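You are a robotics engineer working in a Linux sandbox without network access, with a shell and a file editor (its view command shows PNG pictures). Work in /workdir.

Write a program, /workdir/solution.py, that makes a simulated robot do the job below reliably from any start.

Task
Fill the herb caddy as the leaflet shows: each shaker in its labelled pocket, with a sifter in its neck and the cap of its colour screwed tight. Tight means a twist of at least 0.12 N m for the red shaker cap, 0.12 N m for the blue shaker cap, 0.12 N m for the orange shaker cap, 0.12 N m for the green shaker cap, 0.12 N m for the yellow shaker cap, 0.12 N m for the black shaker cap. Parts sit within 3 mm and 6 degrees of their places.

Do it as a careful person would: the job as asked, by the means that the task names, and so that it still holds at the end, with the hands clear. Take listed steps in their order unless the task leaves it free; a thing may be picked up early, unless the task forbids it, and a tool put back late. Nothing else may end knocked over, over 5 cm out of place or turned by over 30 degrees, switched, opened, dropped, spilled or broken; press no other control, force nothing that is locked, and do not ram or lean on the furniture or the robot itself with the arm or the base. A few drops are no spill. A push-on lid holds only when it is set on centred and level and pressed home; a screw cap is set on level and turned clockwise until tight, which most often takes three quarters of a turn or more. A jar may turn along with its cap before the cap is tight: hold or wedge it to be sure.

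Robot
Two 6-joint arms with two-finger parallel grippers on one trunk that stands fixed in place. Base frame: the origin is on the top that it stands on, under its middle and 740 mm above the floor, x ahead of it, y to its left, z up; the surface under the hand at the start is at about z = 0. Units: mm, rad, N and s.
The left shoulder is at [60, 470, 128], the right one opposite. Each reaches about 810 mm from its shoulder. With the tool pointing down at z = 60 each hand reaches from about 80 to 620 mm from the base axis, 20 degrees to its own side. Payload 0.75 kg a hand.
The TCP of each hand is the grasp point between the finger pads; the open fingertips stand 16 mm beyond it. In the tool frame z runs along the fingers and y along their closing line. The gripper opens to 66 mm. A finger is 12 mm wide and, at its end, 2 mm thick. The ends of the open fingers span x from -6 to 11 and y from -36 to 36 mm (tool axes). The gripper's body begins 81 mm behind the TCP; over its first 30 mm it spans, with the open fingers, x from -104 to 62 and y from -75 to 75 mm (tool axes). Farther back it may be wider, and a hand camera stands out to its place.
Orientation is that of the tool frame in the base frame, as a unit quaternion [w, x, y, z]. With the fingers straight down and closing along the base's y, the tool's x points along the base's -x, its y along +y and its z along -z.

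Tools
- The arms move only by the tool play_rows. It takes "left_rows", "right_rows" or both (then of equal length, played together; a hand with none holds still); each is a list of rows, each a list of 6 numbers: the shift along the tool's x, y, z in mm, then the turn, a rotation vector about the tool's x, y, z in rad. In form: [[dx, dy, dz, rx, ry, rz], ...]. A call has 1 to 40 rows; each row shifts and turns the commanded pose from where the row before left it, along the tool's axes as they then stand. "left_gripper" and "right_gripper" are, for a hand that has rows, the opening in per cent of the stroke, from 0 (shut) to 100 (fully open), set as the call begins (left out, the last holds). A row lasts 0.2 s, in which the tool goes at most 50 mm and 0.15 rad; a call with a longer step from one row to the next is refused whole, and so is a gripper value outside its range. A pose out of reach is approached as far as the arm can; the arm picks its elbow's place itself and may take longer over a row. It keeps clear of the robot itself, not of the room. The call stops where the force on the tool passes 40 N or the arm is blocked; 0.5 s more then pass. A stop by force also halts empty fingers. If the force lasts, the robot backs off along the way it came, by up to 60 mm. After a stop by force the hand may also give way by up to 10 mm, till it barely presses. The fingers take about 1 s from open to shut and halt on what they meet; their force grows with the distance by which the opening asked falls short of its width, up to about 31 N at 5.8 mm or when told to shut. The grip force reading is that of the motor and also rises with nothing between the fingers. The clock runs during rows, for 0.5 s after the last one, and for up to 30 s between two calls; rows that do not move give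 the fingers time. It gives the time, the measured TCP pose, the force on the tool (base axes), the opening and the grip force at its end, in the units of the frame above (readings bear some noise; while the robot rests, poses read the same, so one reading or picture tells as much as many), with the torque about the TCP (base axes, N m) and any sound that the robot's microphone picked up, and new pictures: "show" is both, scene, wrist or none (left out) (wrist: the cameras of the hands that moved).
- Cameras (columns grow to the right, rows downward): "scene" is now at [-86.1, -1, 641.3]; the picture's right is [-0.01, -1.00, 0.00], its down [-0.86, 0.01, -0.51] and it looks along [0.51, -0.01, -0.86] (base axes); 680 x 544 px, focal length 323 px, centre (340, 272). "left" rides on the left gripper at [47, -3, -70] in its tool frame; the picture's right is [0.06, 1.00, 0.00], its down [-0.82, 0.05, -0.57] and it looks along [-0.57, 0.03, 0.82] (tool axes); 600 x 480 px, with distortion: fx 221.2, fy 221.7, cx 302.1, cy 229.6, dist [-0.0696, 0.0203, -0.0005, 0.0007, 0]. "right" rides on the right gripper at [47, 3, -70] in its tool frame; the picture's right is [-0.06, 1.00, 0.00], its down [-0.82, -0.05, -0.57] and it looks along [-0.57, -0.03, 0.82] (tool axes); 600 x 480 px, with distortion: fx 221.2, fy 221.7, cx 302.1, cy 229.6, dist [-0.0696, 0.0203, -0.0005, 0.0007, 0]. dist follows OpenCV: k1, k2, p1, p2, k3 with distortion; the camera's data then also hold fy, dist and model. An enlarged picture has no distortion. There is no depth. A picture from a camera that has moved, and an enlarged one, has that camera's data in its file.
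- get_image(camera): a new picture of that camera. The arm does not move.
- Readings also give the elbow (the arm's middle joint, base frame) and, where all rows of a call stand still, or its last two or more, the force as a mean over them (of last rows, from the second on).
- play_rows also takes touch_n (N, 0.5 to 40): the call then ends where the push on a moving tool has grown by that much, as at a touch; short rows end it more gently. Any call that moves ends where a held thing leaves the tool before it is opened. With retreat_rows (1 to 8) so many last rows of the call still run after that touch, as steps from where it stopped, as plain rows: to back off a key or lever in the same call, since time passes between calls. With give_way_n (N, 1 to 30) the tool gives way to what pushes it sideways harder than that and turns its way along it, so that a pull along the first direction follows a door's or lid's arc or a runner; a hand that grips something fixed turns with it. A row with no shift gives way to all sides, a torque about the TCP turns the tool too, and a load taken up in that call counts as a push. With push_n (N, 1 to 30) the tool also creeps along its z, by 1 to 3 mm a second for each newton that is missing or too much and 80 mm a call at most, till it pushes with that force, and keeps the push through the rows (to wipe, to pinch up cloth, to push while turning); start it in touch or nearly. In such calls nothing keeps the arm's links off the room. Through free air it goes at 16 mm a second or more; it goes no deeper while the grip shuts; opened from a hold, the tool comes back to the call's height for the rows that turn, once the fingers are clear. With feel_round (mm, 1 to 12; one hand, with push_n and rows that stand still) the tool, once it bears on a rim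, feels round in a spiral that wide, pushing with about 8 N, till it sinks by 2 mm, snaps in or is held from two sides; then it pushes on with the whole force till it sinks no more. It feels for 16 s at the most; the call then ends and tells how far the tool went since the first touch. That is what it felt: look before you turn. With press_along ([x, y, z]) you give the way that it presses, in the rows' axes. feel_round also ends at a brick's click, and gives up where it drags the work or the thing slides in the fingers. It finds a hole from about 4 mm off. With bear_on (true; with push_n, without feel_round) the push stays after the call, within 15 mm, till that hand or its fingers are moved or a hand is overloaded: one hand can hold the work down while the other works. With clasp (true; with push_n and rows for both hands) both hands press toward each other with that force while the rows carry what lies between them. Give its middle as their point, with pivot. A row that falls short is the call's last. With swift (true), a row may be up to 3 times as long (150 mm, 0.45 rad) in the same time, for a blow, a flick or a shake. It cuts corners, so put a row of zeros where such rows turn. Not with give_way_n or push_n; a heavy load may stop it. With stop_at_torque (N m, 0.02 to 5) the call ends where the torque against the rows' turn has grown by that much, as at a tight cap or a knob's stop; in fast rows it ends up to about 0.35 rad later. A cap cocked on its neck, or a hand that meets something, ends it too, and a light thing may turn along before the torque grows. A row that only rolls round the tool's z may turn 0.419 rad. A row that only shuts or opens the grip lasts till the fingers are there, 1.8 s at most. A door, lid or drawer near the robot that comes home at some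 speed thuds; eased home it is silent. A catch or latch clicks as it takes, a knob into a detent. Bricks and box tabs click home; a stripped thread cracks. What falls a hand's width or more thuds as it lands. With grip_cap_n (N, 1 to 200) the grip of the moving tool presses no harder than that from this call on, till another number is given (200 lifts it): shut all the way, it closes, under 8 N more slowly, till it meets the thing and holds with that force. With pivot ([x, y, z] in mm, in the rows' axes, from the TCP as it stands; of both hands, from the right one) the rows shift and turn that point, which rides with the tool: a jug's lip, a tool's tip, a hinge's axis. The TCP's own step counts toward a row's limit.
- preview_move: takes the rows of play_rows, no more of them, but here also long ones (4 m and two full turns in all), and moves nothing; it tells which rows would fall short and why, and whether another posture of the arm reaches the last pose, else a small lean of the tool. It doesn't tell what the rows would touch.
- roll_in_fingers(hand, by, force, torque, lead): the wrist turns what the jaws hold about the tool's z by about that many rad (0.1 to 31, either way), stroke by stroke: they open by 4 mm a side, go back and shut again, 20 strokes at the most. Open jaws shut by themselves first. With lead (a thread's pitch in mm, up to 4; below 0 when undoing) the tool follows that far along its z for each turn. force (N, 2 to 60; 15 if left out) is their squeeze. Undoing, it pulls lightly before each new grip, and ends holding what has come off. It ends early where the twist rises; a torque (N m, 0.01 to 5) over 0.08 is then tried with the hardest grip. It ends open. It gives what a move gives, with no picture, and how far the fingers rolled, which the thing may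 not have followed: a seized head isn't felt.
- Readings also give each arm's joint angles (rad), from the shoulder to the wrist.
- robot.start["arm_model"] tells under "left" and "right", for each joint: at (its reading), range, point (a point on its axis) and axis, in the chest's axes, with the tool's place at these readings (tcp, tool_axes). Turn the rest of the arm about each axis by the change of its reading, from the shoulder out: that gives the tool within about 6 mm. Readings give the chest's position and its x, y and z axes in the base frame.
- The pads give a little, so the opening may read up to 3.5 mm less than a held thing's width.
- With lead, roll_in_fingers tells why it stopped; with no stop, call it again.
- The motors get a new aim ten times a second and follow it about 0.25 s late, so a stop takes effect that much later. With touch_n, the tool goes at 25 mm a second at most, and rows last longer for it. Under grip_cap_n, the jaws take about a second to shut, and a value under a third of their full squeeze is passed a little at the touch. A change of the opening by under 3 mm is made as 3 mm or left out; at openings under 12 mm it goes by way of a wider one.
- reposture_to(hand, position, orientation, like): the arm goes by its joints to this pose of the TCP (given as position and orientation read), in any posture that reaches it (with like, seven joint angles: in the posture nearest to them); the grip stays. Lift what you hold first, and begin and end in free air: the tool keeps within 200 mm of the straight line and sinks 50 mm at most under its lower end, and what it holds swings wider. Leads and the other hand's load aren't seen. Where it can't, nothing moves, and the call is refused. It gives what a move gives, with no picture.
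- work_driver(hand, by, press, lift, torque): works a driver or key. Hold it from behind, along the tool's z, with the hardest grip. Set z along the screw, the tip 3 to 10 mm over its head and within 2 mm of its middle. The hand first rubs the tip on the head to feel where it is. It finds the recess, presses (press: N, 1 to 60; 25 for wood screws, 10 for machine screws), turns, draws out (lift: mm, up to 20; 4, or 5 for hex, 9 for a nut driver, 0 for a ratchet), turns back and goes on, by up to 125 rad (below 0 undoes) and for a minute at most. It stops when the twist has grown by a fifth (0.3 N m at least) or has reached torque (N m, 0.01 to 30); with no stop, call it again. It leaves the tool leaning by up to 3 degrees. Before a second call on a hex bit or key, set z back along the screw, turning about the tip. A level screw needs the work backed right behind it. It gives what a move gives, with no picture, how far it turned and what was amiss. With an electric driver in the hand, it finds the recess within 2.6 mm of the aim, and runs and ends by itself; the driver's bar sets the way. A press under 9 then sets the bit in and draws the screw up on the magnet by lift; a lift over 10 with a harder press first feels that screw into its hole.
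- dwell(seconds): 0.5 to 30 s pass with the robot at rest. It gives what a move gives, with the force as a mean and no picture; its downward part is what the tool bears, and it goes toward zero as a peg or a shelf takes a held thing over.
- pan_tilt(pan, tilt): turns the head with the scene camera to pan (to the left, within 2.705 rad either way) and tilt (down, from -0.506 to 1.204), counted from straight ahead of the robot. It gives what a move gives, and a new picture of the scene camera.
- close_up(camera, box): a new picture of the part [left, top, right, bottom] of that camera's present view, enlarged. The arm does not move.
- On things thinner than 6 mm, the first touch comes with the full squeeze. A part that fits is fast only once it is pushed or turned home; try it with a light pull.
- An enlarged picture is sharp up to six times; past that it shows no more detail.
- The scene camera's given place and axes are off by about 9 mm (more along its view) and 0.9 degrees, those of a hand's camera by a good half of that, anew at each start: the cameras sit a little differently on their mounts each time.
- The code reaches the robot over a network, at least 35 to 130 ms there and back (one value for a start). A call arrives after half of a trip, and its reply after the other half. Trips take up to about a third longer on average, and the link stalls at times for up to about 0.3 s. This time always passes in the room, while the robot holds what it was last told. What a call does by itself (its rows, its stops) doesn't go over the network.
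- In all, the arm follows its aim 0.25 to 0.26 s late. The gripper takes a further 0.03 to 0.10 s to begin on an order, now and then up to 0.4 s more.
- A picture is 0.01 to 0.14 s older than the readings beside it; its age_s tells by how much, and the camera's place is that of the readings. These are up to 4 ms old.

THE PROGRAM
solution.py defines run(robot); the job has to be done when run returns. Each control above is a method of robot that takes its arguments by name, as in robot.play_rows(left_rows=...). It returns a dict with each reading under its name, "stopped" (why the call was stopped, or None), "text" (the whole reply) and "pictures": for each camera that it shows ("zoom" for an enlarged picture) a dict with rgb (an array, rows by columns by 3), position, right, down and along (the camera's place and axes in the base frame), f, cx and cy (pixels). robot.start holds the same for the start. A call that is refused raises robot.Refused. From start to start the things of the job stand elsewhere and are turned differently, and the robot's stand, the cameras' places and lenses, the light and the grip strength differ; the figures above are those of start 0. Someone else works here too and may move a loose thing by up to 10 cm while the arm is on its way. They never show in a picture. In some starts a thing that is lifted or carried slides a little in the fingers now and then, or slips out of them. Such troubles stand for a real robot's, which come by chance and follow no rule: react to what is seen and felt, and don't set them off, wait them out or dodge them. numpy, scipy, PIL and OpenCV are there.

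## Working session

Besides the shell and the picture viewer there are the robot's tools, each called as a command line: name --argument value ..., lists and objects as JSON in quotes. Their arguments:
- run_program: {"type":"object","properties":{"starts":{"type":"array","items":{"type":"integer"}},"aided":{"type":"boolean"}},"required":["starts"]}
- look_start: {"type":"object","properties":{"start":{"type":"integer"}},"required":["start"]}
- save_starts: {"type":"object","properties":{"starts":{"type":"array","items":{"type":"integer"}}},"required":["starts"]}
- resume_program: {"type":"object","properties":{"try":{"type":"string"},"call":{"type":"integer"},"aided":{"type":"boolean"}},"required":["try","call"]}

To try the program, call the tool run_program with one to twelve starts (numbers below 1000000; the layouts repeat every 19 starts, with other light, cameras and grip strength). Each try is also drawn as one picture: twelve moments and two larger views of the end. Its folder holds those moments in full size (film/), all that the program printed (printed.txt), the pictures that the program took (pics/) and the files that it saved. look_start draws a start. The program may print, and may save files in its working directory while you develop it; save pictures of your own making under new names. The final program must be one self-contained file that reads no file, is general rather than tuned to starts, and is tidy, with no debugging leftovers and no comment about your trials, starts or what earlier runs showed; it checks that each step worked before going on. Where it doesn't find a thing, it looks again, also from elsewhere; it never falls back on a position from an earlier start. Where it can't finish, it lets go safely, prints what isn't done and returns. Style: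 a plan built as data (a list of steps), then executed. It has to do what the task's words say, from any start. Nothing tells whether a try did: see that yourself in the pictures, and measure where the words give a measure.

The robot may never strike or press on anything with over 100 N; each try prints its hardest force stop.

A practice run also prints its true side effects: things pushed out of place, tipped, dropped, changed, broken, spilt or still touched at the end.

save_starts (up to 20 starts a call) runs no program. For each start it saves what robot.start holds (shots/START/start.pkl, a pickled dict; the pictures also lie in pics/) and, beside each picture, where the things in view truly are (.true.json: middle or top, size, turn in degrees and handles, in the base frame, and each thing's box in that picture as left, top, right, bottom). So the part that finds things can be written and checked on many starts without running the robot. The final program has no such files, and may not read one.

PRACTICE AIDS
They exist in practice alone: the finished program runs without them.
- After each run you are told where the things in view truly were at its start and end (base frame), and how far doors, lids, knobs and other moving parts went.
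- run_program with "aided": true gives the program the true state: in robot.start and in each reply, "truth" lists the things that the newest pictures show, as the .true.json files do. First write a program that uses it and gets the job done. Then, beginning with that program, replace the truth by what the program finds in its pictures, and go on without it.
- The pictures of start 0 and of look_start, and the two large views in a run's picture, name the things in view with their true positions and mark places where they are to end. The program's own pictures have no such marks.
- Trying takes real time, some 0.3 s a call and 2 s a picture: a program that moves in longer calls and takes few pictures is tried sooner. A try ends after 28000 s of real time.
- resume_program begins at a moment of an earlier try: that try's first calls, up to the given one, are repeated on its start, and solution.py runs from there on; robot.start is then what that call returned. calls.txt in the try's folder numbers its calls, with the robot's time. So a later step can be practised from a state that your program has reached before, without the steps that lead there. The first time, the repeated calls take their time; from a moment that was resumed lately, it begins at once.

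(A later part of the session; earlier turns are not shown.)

run_program --starts '[310,320,321,322,323,324,325,326,327,328]' --aided true

```text
start 310: the program ran to its end; ended at 1496 s after 1027 calls; force stops 0; side effects: none; picture: runs/063_start310/film.png
truly, at the start (base frame, mm): bamboo herb caddy middle [352.0, -29.0, 17.0], turned 178.0 degrees; garlic shaker middle [431.0, 326.0, 41.0], turned -92.0 degrees; white sifter middle [285.0, 317.0, 11.0], turned -87.0 degrees; oregano shaker middle [435.0, 254.0, 41.0], turned -83.0 degrees; white sifter middle [289.0, 245.0, 11.0], turned -87.0 degrees; salt shaker middle [439.0, 182.0, 41.0], turned -79.0 degrees; white sifter middle [294.0, 173.0, 11.0], turned -87.0 degrees; chilli shaker middle [449.0, -226.0, 41.0], turned -93.0 degrees; white sifter middle [303.0, -231.0, 11.0], turned -88.0 degrees; pepper shaker middle [452.0, -298.0, 41.0], turned -84.0 degrees; white sifter middle [306.0, -303.0, 11.0], turned -88.0 degrees; seasoning shaker middle [454.0, -370.0, 41.0], turned -80.0 degrees; white sifter middle [288.0, -362.0, 11.0], turned 40.0 degrees; red shaker cap middle [358.0, 321.0, 15.0], turned -87.0 degrees; blue shaker cap middle [362.0, 250.0, 15.0], turned -87.0 degrees; orange shaker cap middle [366.0, 178.0, 15.0], turned -87.0 degrees
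truly, at the end (base frame, mm): bamboo herb caddy middle [317.0, 16.0, 17.0], turned 177.0 degrees; garlic shaker middle [394.0, 44.0, 49.0], turned -3.0 degrees; oregano shaker middle [390.0, -37.0, 49.0], turned 177.0 degrees; salt shaker middle [242.0, 51.0, 49.0], turned 176.0 degrees; chilli shaker middle [314.0, -34.0, 49.0], turned 177.0 degrees; pepper shaker middle [318.0, 48.0, 49.0], turned -2.0 degrees; seasoning shaker middle [239.0, -30.0, 49.0], turned -4.0 degrees; red shaker cap middle [314.0, -34.0, 86.0], turned -120.0 degrees; blue shaker cap middle [242.0, 51.0, 86.0], turned -156.0 degrees; orange shaker cap middle [239.0, -30.0, 86.0], turned -134.0 degrees; green shaker cap middle [390.0, -37.0, 86.0], turned -89.0 degrees; yellow shaker cap middle [394.0, 44.0, 86.0], turned -27.0 degrees; black shaker cap middle [318.0, 48.0, 86.0], turned -54.0 degrees; letter r block middle [344.0, 505.0, 13.0], turned -176.0 degrees; letter p block middle [282.0, 533.0, 13.0], turned -98.0 degrees; second steel tray middle [378.0, -301.0, 6.0], turned -88.0 degrees

start 320: the program ran to its end; ended at 1423 s after 1021 calls; force stops 0; side effects: none; picture: runs/063_start320/film.png
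truly, at the start (base frame, mm): bamboo herb caddy middle [385.0, 29.0, 17.0], turned -101.0 degrees; garlic shaker middle [452.0, 396.0, 41.0], turned -98.0 degrees; white sifter middle [306.0, 403.0, 11.0], turned -93.0 degrees; oregano shaker middle [448.0, 324.0, 41.0], turned -89.0 degrees; white sifter middle [302.0, 331.0, 11.0], turned -93.0 degrees; salt shaker middle [445.0, 252.0, 41.0], turned -85.0 degrees; white sifter middle [299.0, 259.0, 11.0], turned -93.0 degrees; chilli shaker middle [453.0, -169.0, 41.0], turned -95.0 degrees; white sifter middle [307.0, -169.0, 11.0], turned -90.0 degrees; pepper shaker middle [453.0, -241.0, 41.0], turned -86.0 degrees; white sifter middle [199.0, -240.0, 7.0], turned -3.0 degrees; seasoning shaker middle [453.0, -313.0, 41.0], turned -82.0 degrees; white sifter middle [93.0, -243.0, 7.0], turned 10.0 degrees; red shaker cap middle [379.0, 400.0, 15.0], turned -93.0 degrees; blue shaker cap middle [375.0, 328.0, 15.0], turned -93.0 degrees; orange shaker cap middle [372.0, 256.0, 15.0], turned -93.0 degrees
truly, at the end (base frame, mm): bamboo herb caddy middle [359.0, 56.0, 17.0], turned -100.0 degrees; garlic shaker middle [341.0, 136.0, 49.0], turned 80.0 degrees; oregano shaker middle [421.0, 121.0, 49.0], turned 79.0 degrees; salt shaker middle [314.0, -14.0, 49.0], turned -101.0 degrees; chilli shaker middle [409.0, 46.0, 49.0], turned -100.0 degrees; pepper shaker middle [327.0, 61.0, 49.0], turned 170.0 degrees; seasoning shaker middle [395.0, -27.0, 49.0], turned 171.0 degrees; red shaker cap middle [409.0, 46.0, 86.0], turned -170.0 degrees; blue shaker cap middle [314.0, -14.0, 86.0], turned -147.0 degrees; orange shaker cap middle [395.0, -27.0, 86.0], turned -157.0 degrees; green shaker cap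 middle [421.0, 121.0, 86.0], turned -42.0 degrees; yellow shaker cap middle [341.0, 136.0, 86.0], turned -31.0 degrees; black shaker cap middle [327.0, 61.0, 86.0], turned -64.0 degrees; first steel tray middle [374.0, 328.0, 6.0], turned -93.0 degrees; letter r block middle [344.0, 555.0, 13.0], turned -176.0 degrees; letter p block middle [282.0, 583.0, 13.0], turned -98.0 degrees

start 321: the program ran to its end; ended at 1449 s after 998 calls; force stops 0; side effects: none; picture: runs/063_start321/film.png
truly, at the start (base frame, mm): bamboo herb caddy middle [373.0, -39.0, 17.0], turned -88.0 degrees; garlic shaker middle [424.0, 329.0, 41.0], turned -89.0 degrees; white sifter middle [279.0, 315.0, 11.0], turned -84.0 degrees; oregano shaker middle [431.0, 258.0, 41.0], turned -80.0 degrees; white sifter middle [286.0, 243.0, 11.0], turned -84.0 degrees; salt shaker middle [438.0, 186.0, 41.0], turned -76.0 degrees; white sifter middle [293.0, 172.0, 11.0], turned -84.0 degrees; chilli shaker middle [444.0, -228.0, 41.0], turned -95.0 degrees; white sifter middle [298.0, -228.0, 11.0], turned -90.0 degrees; pepper shaker middle [444.0, -300.0, 41.0], turned -86.0 degrees; white sifter middle [221.0, -300.0, 7.0], turned -123.0 degrees; seasoning shaker middle [444.0, -372.0, 41.0], turned -82.0 degrees; white sifter middle [93.0, -280.0, 7.0], turned -75.0 degrees; red shaker cap middle [351.0, 322.0, 15.0], turned -84.0 degrees; blue shaker cap middle [358.0, 251.0, 15.0], turned -84.0 degrees; orange shaker cap middle [365.0, 179.0, 15.0], turned -84.0 degrees
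truly, at the end (base frame, mm): bamboo herb caddy middle [352.0, -38.0, 17.0], turned -89.0 degrees; garlic shaker middle [320.0, 38.0, 49.0], turned 91.0 degrees; oregano shaker middle [401.0, 39.0, 49.0], turned 91.0 degrees; salt shaker middle [321.0, -114.0, 49.0], turned 91.0 degrees; chilli shaker middle [403.0, -37.0, 49.0], turned -90.0 degrees; pepper shaker middle [320.0, -38.0, 49.0], turned -179.0 degrees; seasoning shaker middle [404.0, -113.0, 49.0], turned 91.0 degrees; red shaker cap middle [403.0, -37.0, 86.0], turned -138.0 degrees; blue shaker cap middle [321.0, -114.0, 86.0], turned -171.0 degrees; orange shaker cap middle [404.0, -113.0, 86.0], turned -144.0 degrees; green shaker cap middle [401.0, 39.0, 86.0], turned -13.0 degrees; yellow shaker cap middle [320.0, 38.0, 86.0], turned -52.0 degrees; black shaker cap middle [320.0, -38.0, 86.0], turned -93.0 degrees; letter r block middle [344.0, 505.0, 13.0], turned -176.0 degrees; letter p block middle [282.0, 533.0, 13.0], turned -98.0 degrees; second steel tray middle [370.0, -300.0, 6.0], turned -90.0 degrees

start 322: the program ran to its end; ended at 1354 s after 953 calls; force stops 0; side effects: none; picture: runs/063_start322/film.png
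truly, at the start (base frame, mm): bamboo herb caddy middle [291.0, 53.0, 17.0], turned -177.0 degrees; garlic shaker middle [400.0, 363.0, 41.0], turned -95.0 degrees; white sifter middle [254.0, 362.0, 11.0], turned -90.0 degrees; oregano shaker middle [400.0, 291.0, 41.0], turned -86.0 degrees; white sifter middle [254.0, 290.0, 11.0], turned -90.0 degrees; salt shaker middle [400.0, 219.0, 41.0], turned -82.0 degrees; white sifter middle [254.0, 218.0, 11.0], turned -90.0 degrees; chilli shaker middle [394.0, -178.0, 41.0], turned -95.0 degrees; white sifter middle [248.0, -178.0, 11.0], turned -90.0 degrees; pepper shaker middle [394.0, -250.0, 41.0], turned -86.0 degrees; white sifter middle [155.0, -257.0, 7.0], turned -126.0 degrees; seasoning shaker middle [394.0, -322.0, 41.0], turned -82.0 degrees; white sifter middle [217.0, -308.0, 11.0], turned 16.0 degrees; red shaker cap middle [327.0, 362.0, 15.0], turned -90.0 degrees; blue shaker cap middle [327.0, 290.0, 15.0], turned -90.0 degrees; orange shaker cap middle [327.0, 218.0, 15.0], turned -90.0 degrees
truly, at the end (base frame, mm): bamboo herb caddy middle [287.0, 62.0, 17.0], turned -177.0 degrees; garlic shaker middle [361.0, 97.0, 49.0], turned 2.0 degrees; oregano shaker middle [365.0, 16.0, 49.0], turned 2.0 degrees; salt shaker middle [210.0, 91.0, 49.0], turned -88.0 degrees; chilli shaker middle [289.0, 13.0, 49.0], turned -178.0 degrees; pepper shaker middle [285.0, 95.0, 49.0], turned 95.0 degrees; seasoning shaker middle [213.0, 9.0, 49.0], turned 3.0 degrees; red shaker cap middle [289.0, 13.0, 86.0], turned -131.0 degrees; blue shaker cap middle [210.0, 91.0, 86.0], turned -158.0 degrees; orange shaker cap middle [213.0, 9.0, 86.0], turned -146.0 degrees; green shaker cap middle [365.0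, 16.0, 86.0], turned -36.0 degrees; yellow shaker cap middle [361.0, 97.0, 86.0], turned -37.0 degrees; black shaker cap middle [285.0, 95.0, 86.0], turned -42.0 degrees; first steel tray middle [326.0, 290.0, 6.0], turned -90.0 degrees; letter r block middle [294.0, 555.0, 13.0], turned -176.0 degrees; second steel tray middle [320.0, -250.0, 6.0], turned -90.0 degrees

start 323: the program ran to its end; ended at 1395 s after 947 calls; force stops 0; side effects: none; picture: runs/063_start323/film.png
truly, at the start (base frame, mm): bamboo herb caddy middle [306.0, 25.0, 17.0], turned 19.0 degrees; garlic shaker middle [407.0, 371.0, 41.0], turned -95.0 degrees; white sifter middle [261.0, 371.0, 11.0], turned -90.0 degrees; oregano shaker middle [407.0, 299.0, 41.0], turned -86.0 degrees; white sifter middle [261.0, 299.0, 11.0], turned -90.0 degrees; salt shaker middle [407.0, 227.0, 41.0], turned -82.0 degrees; white sifter middle [261.0, 227.0, 11.0], turned -90.0 degrees; chilli shaker middle [394.0, -178.0, 41.0], turned -95.0 degrees; white sifter middle [248.0, -178.0, 11.0], turned -90.0 degrees; pepper shaker middle [394.0, -250.0, 41.0], turned -86.0 degrees; white sifter middle [172.0, -294.0, 7.0], turned 154.0 degrees; seasoning shaker middle [394.0, -322.0, 41.0], turned -82.0 degrees; white sifter middle [248.0, -322.0, 11.0], turned -90.0 degrees; red shaker cap middle [334.0, 371.0, 15.0], turned -90.0 degrees; blue shaker cap middle [334.0, 299.0, 15.0], turned -90.0 degrees; orange shaker cap middle [334.0, 227.0, 15.0], turned -90.0 degrees
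truly, at the end (base frame, mm): bamboo herb caddy middle [306.0, 25.0, 17.0], turned 19.0 degrees; garlic shaker middle [245.0, -30.0, 49.0], turned -161.0 degrees; oregano shaker middle [218.0, 48.0, 49.0], turned -161.0 degrees; salt shaker middle [388.0, 21.0, 49.0], turned -72.0 degrees; chilli shaker middle [290.0, 73.0, 49.0], turned -161.0 degrees; pepper shaker middle [317.0, -5.0, 49.0], turned -71.0 degrees; white sifter middle [317.0, -6.0, 87.0], turned 120.0 degrees; seasoning shaker middle [362.0, 98.0, 49.0], turned 19.0 degrees; red shaker cap middle [290.0, 73.0, 86.0], turned -98.0 degrees; blue shaker cap middle [388.0, 21.0, 86.0], turned 179.0 degrees; orange shaker cap middle [362.0, 98.0, 86.0], turned -171.0 degrees; green shaker cap middle [218.0, 48.0, 86.0], turned -73.0 degrees; yellow shaker cap middle [245.0, -30.0, 86.0], turned -63.0 degrees; black shaker cap middle [317.0, -5.0, 86.0], turned -78.0 degrees; first steel tray middle [333.0, 299.0, 6.0], turned -90.0 degrees; letter r block middle [294.0, 555.0, 13.0], turned -176.0 degrees

start 324: the program ran to its end; ended at 1430 s after 1026 calls; force stops 0; side effects: none; picture: runs/063_start324/film.png
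truly, at the start (base frame, mm): bamboo herb caddy middle [362.0, 15.0, 17.0], turned -90.0 degrees; garlic shaker middle [400.0, 389.0, 41.0], turned -94.0 degrees; white sifter middle [254.0, 387.0, 11.0], turned -89.0 degrees; oregano shaker middle [400.0, 317.0, 41.0], turned -85.0 degrees; white sifter middle [254.0, 315.0, 11.0], turned -89.0 degrees; salt shaker middle [401.0, 245.0, 41.0], turned -81.0 degrees; white sifter middle [255.0, 243.0, 11.0], turned -89.0 degrees; chilli shaker middle [394.0, -178.0, 41.0], turned -95.0 degrees; white sifter middle [248.0, -178.0, 11.0], turned -90.0 degrees; pepper shaker middle [394.0, -250.0, 41.0], turned -86.0 degrees; white sifter middle [263.0, -292.0, 11.0], turned -21.0 degrees; seasoning shaker middle [394.0, -322.0, 41.0], turned -82.0 degrees; white sifter middle [172.0, -279.0, 7.0], turned -27.0 degrees; red shaker cap middle [327.0, 388.0, 15.0], turned -89.0 degrees; blue shaker cap middle [327.0, 316.0, 15.0], turned -89.0 degrees; orange shaker cap middle [328.0, 244.0, 15.0], turned -89.0 degrees
truly, at the end (base frame, mm): bamboo herb caddy middle [349.0, 32.0, 17.0], turned -88.0 degrees; garlic shaker middle [313.0, 108.0, 49.0], turned 2.0 degrees; oregano shaker middle [395.0, 109.0, 49.0], turned 92.0 degrees; salt shaker middle [319.0, -45.0, 49.0], turned 2.0 degrees; chilli shaker middle [399.0, 34.0, 49.0], turned -88.0 degrees; pepper shaker middle [316.0, 32.0, 49.0], turned 2.0 degrees; seasoning shaker middle [401.0, -42.0, 49.0], turned -178.0 degrees; red shaker cap middle [399.0, 34.0, 86.0], turned -90.0 degrees; blue shaker cap middle [319.0, -45.0, 86.0], turned 177.0 degrees; orange shaker cap middle [401.0, -42.0, 86.0], turned -177.0 degrees; green shaker cap middle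 [395.0, 109.0, 86.0], turned -46.0 degrees; yellow shaker cap middle [313.0, 108.0, 86.0], turned -61.0 degrees; black shaker cap middle [316.0, 32.0, 86.0], turned -36.0 degrees; first steel tray middle [326.0, 316.0, 6.0], turned -89.0 degrees; letter r block middle [294.0, 555.0, 13.0], turned -176.0 degrees; second steel tray middle [320.0, -250.0, 6.0], turned -90.0 degrees

start 325: the program ran to its end; ended at 1369 s after 1022 calls; force stops 6, the hardest at 58 N; side effects: none; picture: runs/063_start325/film.png
truly, at the start (base frame, mm): bamboo herb caddy middle [330.0, -21.0, 17.0], turned 95.0 degrees; garlic shaker middle [394.0, 333.0, 41.0], turned -91.0 degrees; white sifter middle [248.0, 324.0, 11.0], turned -86.0 degrees; oregano shaker middle [398.0, 261.0, 41.0], turned -82.0 degrees; white sifter middle [252.0, 252.0, 11.0], turned -86.0 degrees; salt shaker middle [403.0, 189.0, 41.0], turned -78.0 degrees; white sifter middle [257.0, 181.0, 11.0], turned -86.0 degrees; chilli shaker middle [400.0, -230.0, 41.0], turned -96.0 degrees; white sifter middle [254.0, -229.0, 11.0], turned -91.0 degrees; pepper shaker middle [400.0, -302.0, 41.0], turned -87.0 degrees; white sifter middle [108.0, -336.0, 7.0], turned -40.0 degrees; seasoning shaker middle [399.0, -374.0, 41.0], turned -83.0 degrees; white sifter middle [179.0, -395.0, 7.0], turned -80.0 degrees; red shaker cap middle [321.0, 329.0, 15.0], turned -86.0 degrees; blue shaker cap middle [325.0, 257.0, 15.0], turned -86.0 degrees; orange shaker cap middle [330.0, 185.0, 15.0], turned -86.0 degrees
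truly, at the end (base frame, mm): bamboo herb caddy middle [331.0, -21.0, 17.0], turned 95.0 degrees; garlic shaker middle [370.0, -95.0, 49.0], turned 4.0 degrees; white sifter middle [370.0, -95.0, 87.0], turned 118.0 degrees; oregano shaker middle [287.0, -101.0, 49.0], turned 95.0 degrees; salt shaker middle [357.0, 58.0, 49.0], turned 5.0 degrees; chilli shaker middle [281.0, -26.0, 49.0], turned -86.0 degrees; pepper shaker middle [362.0, -19.0, 49.0], turned 4.0 degrees; seasoning shaker middle [274.0, 50.0, 49.0], turned 95.0 degrees; white sifter middle [362.0, -19.0, 87.0], turned 43.0 degrees; red shaker cap middle [281.0, -26.0, 86.0], turned -99.0 degrees; blue shaker cap middle [357.0, 58.0, 86.0], turned -152.0 degrees; orange shaker cap middle [274.0, 50.0, 86.0], turned -125.0 degrees; green shaker cap middle [287.0, -101.0, 86.0], turned -89.0 degrees; yellow shaker cap middle [370.0, -95.0, 86.0], turned -75.0 degrees; black shaker cap middle [362.0, -19.0, 86.0], turned -94.0 degrees; letter r block middle [294.0, 505.0, 13.0], turned -176.0 degrees

start 326: the program ran to its end; ended at 1545 s after 1048 calls; force stops 0; side effects: none; picture: runs/063_start326/film.png
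truly, at the start (base frame, mm): bamboo herb caddy middle [359.0, -83.0, 17.0], turned 158.0 degrees; garlic shaker middle [456.0, 301.0, 41.0], turned -95.0 degrees; white sifter middle [310.0, 302.0, 11.0], turned -90.0 degrees; oregano shaker middle [456.0, 229.0, 41.0], turned -86.0 degrees; white sifter middle [310.0, 230.0, 11.0], turned -90.0 degrees; salt shaker middle [455.0, 157.0, 41.0], turned -82.0 degrees; white sifter middle [309.0, 158.0, 11.0], turned -90.0 degrees; chilli shaker middle [456.0, -284.0, 41.0], turned -97.0 degrees; white sifter middle [310.0, -280.0, 11.0], turned -92.0 degrees; pepper shaker middle [454.0, -356.0, 41.0], turned -88.0 degrees; white sifter middle [308.0, -352.0, 11.0], turned -92.0 degrees; seasoning shaker middle [452.0, -427.0, 41.0], turned -84.0 degrees; white sifter middle [210.0, -376.0, 7.0], turned -145.0 degrees; red shaker cap middle [383.0, 302.0, 15.0], turned -90.0 degrees; blue shaker cap middle [383.0, 230.0, 15.0], turned -90.0 degrees; orange shaker cap middle [382.0, 158.0, 15.0], turned -90.0 degrees
truly, at the end (base frame, mm): bamboo herb caddy middle [359.0, -82.0, 17.0], turned 158.0 degrees; garlic shaker middle [441.0, -82.0, 49.0], turned 158.0 degrees; white sifter middle [441.0, -82.0, 87.0], turned -161.0 degrees; oregano shaker middle [411.0, -158.0, 49.0], turned 158.0 degrees; white sifter middle [371.0, -53.0, 87.0], turned -151.0 degrees; salt shaker middle [300.0, -25.0, 49.0], turned 69.0 degrees; chilli shaker middle [341.0, -129.0, 49.0], turned 158.0 degrees; pepper shaker middle [371.0, -53.0, 49.0], turned -112.0 degrees; seasoning shaker middle [270.0, -101.0, 49.0], turned -22.0 degrees; red shaker cap middle [341.0, -129.0, 86.0], turned -60.0 degrees; blue shaker cap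 middle [300.0, -25.0, 86.0], turned -172.0 degrees; orange shaker cap middle [270.0, -101.0, 86.0], turned 112.0 degrees; green shaker cap middle [411.0, -158.0, 86.0], turned -99.0 degrees; yellow shaker cap middle [441.0, -82.0, 86.0], turned -83.0 degrees; black shaker cap middle [371.0, -53.0, 86.0], turned -101.0 degrees; letter r block middle [344.0, 455.0, 13.0], turned -176.0 degrees

start 327: the program ran to its end; ended at 1384 s after 985 calls; force stops 0; side effects: none; picture: runs/063_start327/film.png
truly, at the start (base frame, mm): bamboo herb caddy middle [327.0, 12.0, 17.0], turned -93.0 degrees; garlic shaker middle [380.0, 395.0, 41.0], turned -89.0 degrees; white sifter middle [234.0, 379.0, 11.0], turned -84.0 degrees; oregano shaker middle [388.0, 323.0, 41.0], turned -80.0 degrees; white sifter middle [242.0, 307.0, 11.0], turned -84.0 degrees; salt shaker middle [396.0, 252.0, 41.0], turned -76.0 degrees; white sifter middle [250.0, 235.0, 11.0], turned -84.0 degrees; chilli shaker middle [402.0, -183.0, 41.0], turned -95.0 degrees; white sifter middle [256.0, -183.0, 11.0], turned -90.0 degrees; pepper shaker middle [401.0, -255.0, 41.0], turned -86.0 degrees; white sifter middle [243.0, -354.0, 11.0], turned 24.0 degrees; seasoning shaker middle [401.0, -327.0, 41.0], turned -82.0 degrees; white sifter middle [89.0, -263.0, 7.0], turned 50.0 degrees; red shaker cap middle [307.0, 387.0, 15.0], turned -84.0 degrees; blue shaker cap middle [315.0, 315.0, 15.0], turned -84.0 degrees; orange shaker cap middle [323.0, 244.0, 15.0], turned -84.0 degrees
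truly, at the end (base frame, mm): bamboo herb caddy middle [327.0, 12.0, 17.0], turned -93.0 degrees; garlic shaker middle [298.0, 89.0, 49.0], turned -2.0 degrees; oregano shaker middle [380.0, 85.0, 49.0], turned 88.0 degrees; salt shaker middle [292.0, -63.0, 49.0], turned -3.0 degrees; chilli shaker middle [377.0, 9.0, 49.0], turned -92.0 degrees; pepper shaker middle [295.0, 13.0, 49.0], turned -92.0 degrees; seasoning shaker middle [374.0, -67.0, 49.0], turned 177.0 degrees; red shaker cap middle [377.0, 9.0, 86.0], turned -122.0 degrees; blue shaker cap middle [292.0, -63.0, 86.0], turned 61.0 degrees; orange shaker cap middle [374.0, -67.0, 86.0], turned 145.0 degrees; green shaker cap middle [380.0, 85.0, 86.0], turned -16.0 degrees; yellow shaker cap middle [298.0, 89.0, 86.0], turned -27.0 degrees; black shaker cap middle [295.0, 13.0, 86.0], turned -81.0 degrees; first steel tray middle [314.0, 315.0, 6.0], turned -84.0 degrees; letter r block middle [294.0, 555.0, 13.0], turned -176.0 degrees; second steel tray middle [327.0, -255.0, 6.0], turned -90.0 degrees

start 328: the program ran to its end; ended at 1565 s after 1029 calls; force stops 0; side effects: none; picture: runs/063_start328/film.png
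truly, at the start (base frame, mm): bamboo herb caddy middle [301.0, 33.0, 17.0], turned -64.0 degrees; garlic shaker middle [394.0, 394.0, 41.0], turned -94.0 degrees; white sifter middle [248.0, 391.0, 11.0], turned -89.0 degrees; oregano shaker middle [395.0, 322.0, 41.0], turned -85.0 degrees; white sifter middle [249.0, 319.0, 11.0], turned -89.0 degrees; salt shaker middle [397.0, 250.0, 41.0], turned -81.0 degrees; white sifter middle [251.0, 247.0, 11.0], turned -89.0 degrees; chilli shaker middle [394.0, -178.0, 41.0], turned -95.0 degrees; white sifter middle [248.0, -178.0, 11.0], turned -90.0 degrees; pepper shaker middle [394.0, -250.0, 41.0], turned -86.0 degrees; white sifter middle [180.0, -339.0, 9.0], turned -90.0 degrees; seasoning shaker middle [394.0, -322.0, 41.0], turned -82.0 degrees; white sifter middle [254.0, -285.0, 11.0], turned 100.0 degrees; red shaker cap middle [321.0, 393.0, 15.0], turned -89.0 degrees; blue shaker cap middle [322.0, 321.0, 15.0], turned -89.0 degrees; orange shaker cap middle [324.0, 249.0, 15.0], turned -89.0 degrees
truly, at the end (base frame, mm): bamboo herb caddy middle [285.0, 19.0, 17.0], turned -62.0 degrees; garlic shaker middle [221.0, 71.0, 49.0], turned -152.0 degrees; oregano shaker middle [293.0, 109.0, 49.0], turned -62.0 degrees; salt shaker middle [293.0, -63.0, 49.0], turned 118.0 degrees; chilli shaker middle [329.0, 42.0, 49.0], turned -62.0 degrees; pepper shaker middle [258.0, 4.0, 49.0], turned -63.0 degrees; seasoning shaker middle [365.0, -24.0, 49.0], turned -153.0 degrees; red shaker cap middle [329.0, 42.0, 86.0], turned -109.0 degrees; blue shaker cap middle [293.0, -63.0, 86.0], turned 9.0 degrees; orange shaker cap middle [365.0, -24.0, 86.0], turned 51.0 degrees; green shaker cap middle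 [293.0, 109.0, 86.0], turned 97.0 degrees; yellow shaker cap middle [221.0, 71.0, 86.0], turned 48.0 degrees; black shaker cap middle [258.0, 4.0, 86.0], turned -85.0 degrees; first steel tray middle [321.0, 321.0, 6.0], turned -89.0 degrees; letter r block middle [294.0, 555.0, 13.0], turned -176.0 degrees; second steel tray middle [319.0, -251.0, 6.0], turned -90.0 degrees
```

```bash
cd /workdir; for d in runs/063_*; do echo == $d; grep -E "YAW.*(tight|back)|EST" $d/out.txt | sed -e 's/  YAW //' | awk '{printf "%s | ", $0; if ($1=="EST") print ""}' | cut -c1-230; done
```

```text
== runs/063_start310
orange tight (-6.0, 177.0, -139.0) 1.079 twist 0.41 | orange back (-1.0, 177.0, -134.0) 0.955 twist -0.03 |   EST orange (-1.0, 177.0, -134.0) ('-0.2', '0.57', 51) | 
red tight (-6.0, 177.0, -126.0) 1.031 twist 0.45 | red back (1.0, 177.0, -119.0) 0.909 twist 0.01 |   EST red (0.0, 177.0, -119.0) None | 
green tight (-6.0, 177.0, []) 1.084 twist 0.35 | green back (1.0, 177.0, []) 0.963 twist 0.02 |   EST green (1.0, 177.0, []) None | 
blue tight (-6.0, 177.0, -162.0) 1.037 twist 0.43 | blue back (0.0, 177.0, -156.0) 0.915 twist -0.03 |   EST blue (0.0, 177.0, -156.0) None | 
black tight (-6.0, 177.0, []) 1.333 twist 0.40 | black back (1.0, 177.0, []) 1.211 twist -0.02 |   EST black (1.0, 177.0, []) ('-0.5', '0.55', 45) | 
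yellow tight (-7.0, 177.0, []) 1.157 twist 0.55 | yellow back (0.0, 177.0, []) 1.033 twist 0.01 |   EST yellow (0.0, 177.0, []) ('-0.5', '0.53', 59) | 
== runs/063_start320
orange tight (-5.0, -100.0, -164.0) 1.026 twist 0.41 | orange back (1.0, -100.0, -157.0) 0.906 twist -0.02 |   EST orange (1.0, -100.0, -157.0) ('1.1', '0.49', 54) | 
red tight (-7.0, -100.0, -176.0) 1.075 twist 0.50 | red back (0.0, -100.0, -169.0) 0.953 twist 0.01 |   EST red (0.0, -100.0, -169.0) None | 
green tight (-7.0, -100.0, []) 1.004 twist 0.48 | green back (0.0, -100.0, []) 0.881 twist -0.05 |   EST green (0.0, -100.0, []) ('-0.3', '0.54', 60) | 
blue tight (-7.0, -100.0, -154.0) 1.112 twist 0.44 | blue back (-1.0, -100.0, -147.0) 0.997 twist 0.00 |   EST blue (0.0, -100.0, -147.0) None | 
black tight (-7.0, -100.0, []) 1.126 twist 0.37 | black back (0.0, -100.0, []) 1.009 twist -0.02 |   EST black (0.0, -100.0, []) ('0.0', '0.50', 56) | 
yellow tight (-7.0, -100.0, []) 1.173 twist 0.50 | yellow back (0.0, -100.0, []) 1.056 twist -0.05 |   EST yellow (0.0, -100.0, []) None | 
== runs/063_start321
orange tight (-7.0, -89.0, -151.0) 1.134 twist 0.40 | orange back (0.0, -89.0, -144.0) 1.018 twist -0.03 |   EST orange (0.0, -89.0, -144.0) None | 
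red tight (-7.0, -89.0, -145.0) 1.138 twist 0.48 | red back (-1.0, -89.0, -138.0) 1.025 twist -0.04 |   EST red (-1.0, -89.0, -138.0) None | 
green tight (-7.0, -89.0, []) 1.283 twist 0.42 | green back (0.0, -89.0, []) 1.157 twist -0.00 |   EST green (0.0, -89.0, []) None | 
blue tight (-7.0, -89.0, -178.0) 1.218 twist 0.55 | blue back (0.0, -89.0, -171.0) 1.091 twist -0.02 |   EST blue (0.0, -89.0, -171.0) None | 
black tight (-7.0, -89.0, []) 1.047 twist 0.42 | black back (0.0, -89.0, []) 0.927 twist 0.00 |   EST black (0.0, -89.0, []) None | 
yellow tight (-7.0, -89.0, []) 1.005 twist 0.46 | yellow back (0.0, -89.0, []) 0.881 twist -0.09 |   EST yellow (0.0, -89.0, []) ('-0.0', '0.48', 53) | 
== runs/063_start322
orange tight (-7.0, -177.0, -153.0) 1.145 twist 0.43 | orange back (0.0, -177.0, -146.0) 1.025 twist 0.04 |   EST orange (0.0, -177.0, -146.0) ('-0.2', '0.51', 41) | 
red tight (-7.0, -177.0, -137.0) 1.112 twist 0.37 | red back (-1.0, -177.0, -131.0) 1.000 twist -0.02 |   EST red (-1.0, -177.0, -131.0) ('-0.6', '0.58', 59) | 
green tight (-7.0, -177.0, []) 1.126 twist 0.42 | green back (0.0, -177.0, []) 1.009 twist -0.06 |   EST green (0.0, -177.0, []) None | 
blue tight (-7.0, -177.0, -164.0) 1.105 twist 0.49 | blue back (-1.0, -177.0, -157.0) 0.990 twist -0.01 |   EST blue (-1.0, -177.0, -157.0) ('1.6', '0.50', 40) | 
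black tight (-5.0, -177.0, []) 1.117 twist 0.41 | black back (2.0, -177.0, []) 1.002 twist -0.03 |   EST black (2.0, -177.0, []) None | 
yellow tight (-7.0, -177.0, []) 1.134 twist 0.36 | yellow back (-1.0, -177.0, []) 1.018 twist -0.07 |   EST yellow (-1.0, -177.0, []) None | 
== runs/063_start323
orange tight (-6.0, 19.0, -178.0) 1.103 twist 0.41 | orange back (1.0, 19.0, -171.0) 0.984 twist -0.02 |   EST orange (1.0, 19.0, -171.0) None | 
red tight (-6.0, 19.0, -105.0) 1.110 twist 0.45 | red back (1.0, 19.0, -98.0) 0.986 twist -0.01 |   EST red (1.0, 19.0, -98.0) None | 
green tight (-7.0, 19.0, []) 1.065 twist 0.51 | green back (0.0, 19.0, []) 0.939 twist 0.03 |   EST green (0.0, 19.0, []) None | 
blue tight (-7.0, 19.0, 174.0) 1.084 twist 0.48 | blue back (-1.0, 19.0, 180.0) 0.965 twist -0.01 |   EST blue (-1.0, 19.0, 179.0) None | 
black tight (-6.0, 19.0, []) 1.199 twist 0.41 | black back (0.0, 19.0, []) 1.086 twist -0.02 |   EST black (0.0, 19.0, []) None | 
yellow tight (-6.0, 19.0, []) 1.185 twist 0.38 | yellow back (0.0, 19.0, []) 1.065 twist -0.03 |   EST yellow (0.0, 19.0, []) ('-0.2', '0.53', 56) | 
== runs/063_start324
orange tight (-7.0, -88.0, 176.0) 1.108 twist 0.51 | orange back (0.0, -88.0, -177.0) 0.983 twist -0.00 |   EST orange (0.0, -88.0, -177.0) None | 
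red tight (-6.0, -88.0, -96.0) 1.089 twist 0.38 | red back (1.0, -88.0, -89.0) 0.972 twist -0.05 |   EST red (0.0, -88.0, -89.0) None | 
green tight (-7.0, -88.0, []) 1.119 twist 0.39 | green back (0.0, -88.0, []) 1.004 twist -0.07 |   EST green (0.0, -88.0, []) ('-0.3', '0.49', 53) | 
blue tight (-7.0, -88.0, 170.0) 1.117 twist 0.40 | blue back (0.0, -88.0, 177.0) 0.991 twist 0.01 |   EST blue (0.0, -88.0, 177.0) ('0.8', '0.50', 56) | 
black tight (-7.0, -88.0, []) 1.131 twist 0.37 | black back (0.0, -88.0, []) 1.011 twist -0.06 |   EST black (0.0, -88.0, []) ('-0.2', '0.54', 59) | 
yellow tight (-7.0, -88.0, []) 1.089 twist 0.41 | yellow back (0.0, -88.0, []) 0.974 twist 0.00 |   EST yellow (0.0, -88.0, []) None | 
== runs/063_start325
orange tight (-7.0, 95.0, -132.0) 1.107 twist 0.41 | orange back (0.0, 95.0, -125.0) 0.984 twist -0.00 |   EST orange (0.0, 95.0, -125.0) ('0.2', '0.73', 59) | 
red tight (-7.0, 95.0, -105.0) 1.108 twist 0.48 | red back (0.0, 95.0, -98.0) 0.993 twist -0.03 |   EST red (-1.0, 95.0, -99.0) ('-0.6', '0.66', 53) | 
green tight (-7.0, 95.0, []) 1.096 twist 0.54 | green back (0.0, 95.0, []) 0.969 twist -0.01 |   EST green (0.0, 95.0, []) None | 
blue tight (-6.0, 95.0, -158.0) 1.096 twist 0.35 | blue back (0.0, 95.0, -152.0) 0.976 twist -0.02 |   EST blue (0.0, 95.0, -152.0) ('-0.1', '0.57', 63) | 
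black tight (-7.0, 95.0, []) 1.087 twist 0.59 | black back (-1.0, 95.0, []) 0.965 twist -0.01 |   EST black (-1.0, 95.0, []) None | 
yellow tight (-7.0, 95.0, []) 1.121 twist 0.55 | yellow back (-1.0, 95.0, []) 1.000 twist -0.02 |   EST yellow (-1.0, 95.0, []) None | 
== runs/063_start326
orange tight (-7.0, 158.0, 105.0) 1.124 twist 0.57 | orange back (0.0, 158.0, 112.0) 0.993 twist -0.00 |   EST orange (0.0, 158.0, 112.0) None | 
red tight (-6.0, 158.0, -67.0) 1.250 twist 0.37 | red back (0.0, 158.0, -61.0) 1.134 twist -0.01 |   EST red (0.0, 158.0, -60.0) ('-0.0', '0.51', 57) | 
green tight (-6.0, 158.0, []) 1.215 twist 0.35 | green back (0.0, 158.0, []) 1.100 twist -0.05 |   EST green (0.0, 158.0, []) None | 
blue tight (-6.0, 158.0, -179.0) 1.073 twist 0.40 | blue back (0.0, 158.0, -172.0) 0.953 twist 0.02 |   EST blue (1.0, 158.0, -172.0) None | 
black tight (-6.0, 158.0, []) 1.084 twist 0.36 | black back (0.0, 158.0, []) 0.970 twist -0.01 |   EST black (0.0, 158.0, []) None | 
yellow tight (-6.0, 158.0, []) 1.114 twist 0.39 | yellow back (0.0, 158.0, []) 0.993 twist -0.05 |   EST yellow (0.0, 158.0, []) None | 
== runs/063_start327
orange tight (-7.0, -92.0, 138.0) 1.100 twist 0.43 | orange back (-1.0, -92.0, 145.0) 0.983 twist -0.02 |   EST orange (-1.0, -92.0, 145.0) None | 
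red tight (-6.0, -93.0, -129.0) 1.094 twist 0.46 | red back (0.0, -93.0, -122.0) 0.979 twist -0.05 |   EST red (1.0, -93.0, -122.0) None | 
green tight (-6.0, -93.0, []) 1.040 twist 0.48 | green back (1.0, -93.0, []) 0.916 twist -0.01 |   EST green (1.0, -93.0, []) None | 
blue tight (-6.0, -93.0, 54.0) 1.086 twist 0.42 | blue back (0.0, -93.0, 61.0) 0.970 twist -0.01 |   EST blue (0.0, -93.0, 61.0) None | 
black tight (-5.0, -93.0, []) 1.030 twist 0.43 | black back (1.0, -93.0, []) 0.911 twist -0.03 |   EST black (1.0, -93.0, []) None | 
yellow tight (-7.0, -93.0, []) 1.066 twist 0.65 | yellow back (1.0, -93.0, []) 0.930 twist 0.02 |   EST yellow (1.0, -93.0, []) None | 
== runs/063_start328
orange tight (-7.0, -62.0, 45.0) 1.063 twist 0.49 | orange back (-1.0, -62.0, 51.0) 0.934 twist -0.01 |   EST orange (-1.0, -62.0, 51.0) ('-1.1', '0.57', 46) | 
red tight (-7.0, -62.0, -116.0) 1.248 twist 0.42 | red back (0.0, -62.0, -109.0) 1.121 twist -0.01 |   EST red (0.0, -62.0, -109.0) ('0.2', '0.59', 48) | 
green tight (-7.0, -62.0, []) 1.086 twist 0.42 | green back (0.0, -62.0, []) 0.970 twist -0.03 |   EST green (0.0, -62.0, []) None | 
blue tight (-7.0, -62.0, 3.0) 1.190 twist 0.51 | blue back (0.0, -62.0, 9.0) 1.073 twist -0.04 |   EST blue (0.0, -62.0, 9.0) ('-0.4', '0.61', 41) | 
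black tight (-7.0, -62.0, []) 1.089 twist 0.51 | black back (-1.0, -62.0, []) 0.976 twist -0.01 |   EST black (-1.0, -62.0, []) None | 
yellow tight (-7.0, -62.0, []) 1.121 twist 0.48 | yellow back (0.0, -62.0, []) 0.998 twist 0.01 |   EST yellow (0.0, -62.0, []) ('-0.8', '0.59', 48) | 
```

```bash
cd /workdir && grep -n -E '!!|STEP|^[a-z]' runs/063_start325/out.txt | cut -c1-220
```

```text
1:STEP 0 find the caddy and its parts call 0 t 0 real 0
4:STEP 1 calibrate the right arm call 8 t 8.9 real 46
5:STEP 2 calibrate the left arm call 32 t 54.9 real 81
6:STEP 3 look for any part that the head did not find call 58 t 97.6 real 113
7:STEP 4 stand the orange shaker in its pocket call 58 t 97.6 real 113
34:STEP 5 stand the red shaker in its pocket call 112 t 175.3 real 184
50:STEP 6 stand the green shaker in its pocket call 141 t 212.2 real 222
75:STEP 7 stand the blue shaker in its pocket call 193 t 287.5 real 293
90:STEP 8 stand the black shaker in its pocket call 222 t 326.2 real 330
107:STEP 9 stand the yellow shaker in its pocket call 256 t 366.3 real 372
134:STEP 10 put a sifter in the orange shaker call 306 t 435.1 real 442
138:put a sifter in the orange shaker: the part has gone from under the hand
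158:STEP 11 put a sifter in the red shaker call 351 t 486.1 real 499
176:STEP 12 put a sifter in the green shaker call 381 t 522.9 real 537
205:STEP 13 put a sifter in the blue shaker call 431 t 581.9 real 611
223:STEP 14 put a sifter in the black shaker call 460 t 616.8 real 658
227:    !! 472 stopped in row 2 (right hand): the force on the tool passed its limit at 51 N (the readings are from after the stop); the commanded pose is now the measured one []
228:    !! 474 stopped in row 2 (right hand): the force on the tool passed its limit at 58 N (the readings are from after the stop); the commanded pose is now the measured one []
229:    !! 476 stopped in row 2 (right hand): the force on the tool passed its limit at 49 N (the readings are from after the stop); the commanded pose is now the measured one []
230:    !! 478 stopped in row 2 (right hand): the force on the tool passed its limit at 48 N (the readings are from after the stop); the commanded pose is now the measured one []
231:    !! 480 stopped in row 2 (right hand): the force on the tool passed its limit at 52 N (the readings are from after the stop); the commanded pose is now the measured one []
232:    !! 482 stopped in row 2 (right hand): the force on the tool passed its limit at 50 N (the readings are from after the stop); the commanded pose is now the measured one []
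233:put a sifter in the black shaker: the fingers did not close on the sifter
264:STEP 15 put a sifter in the yellow shaker call 550 t 717.6 real 784
293:STEP 16 screw the orange cap tight call 607 t 788.2 real 869
324:STEP 17 screw the red cap tight call 676 t 889.9 real 1088
355:STEP 18 screw the green cap tight call 748 t 985.5 real 1285
386:STEP 19 screw the blue cap tight call 810 t 1076.5 real 1449
419:STEP 20 screw the black cap tight call 884 t 1177.0 real 1629
451:STEP 21 screw the yellow cap tight call 957 t 1273.0 real 1803
483:STEP 22 clear the hands call 1020 t 1363.1 real 1971
```

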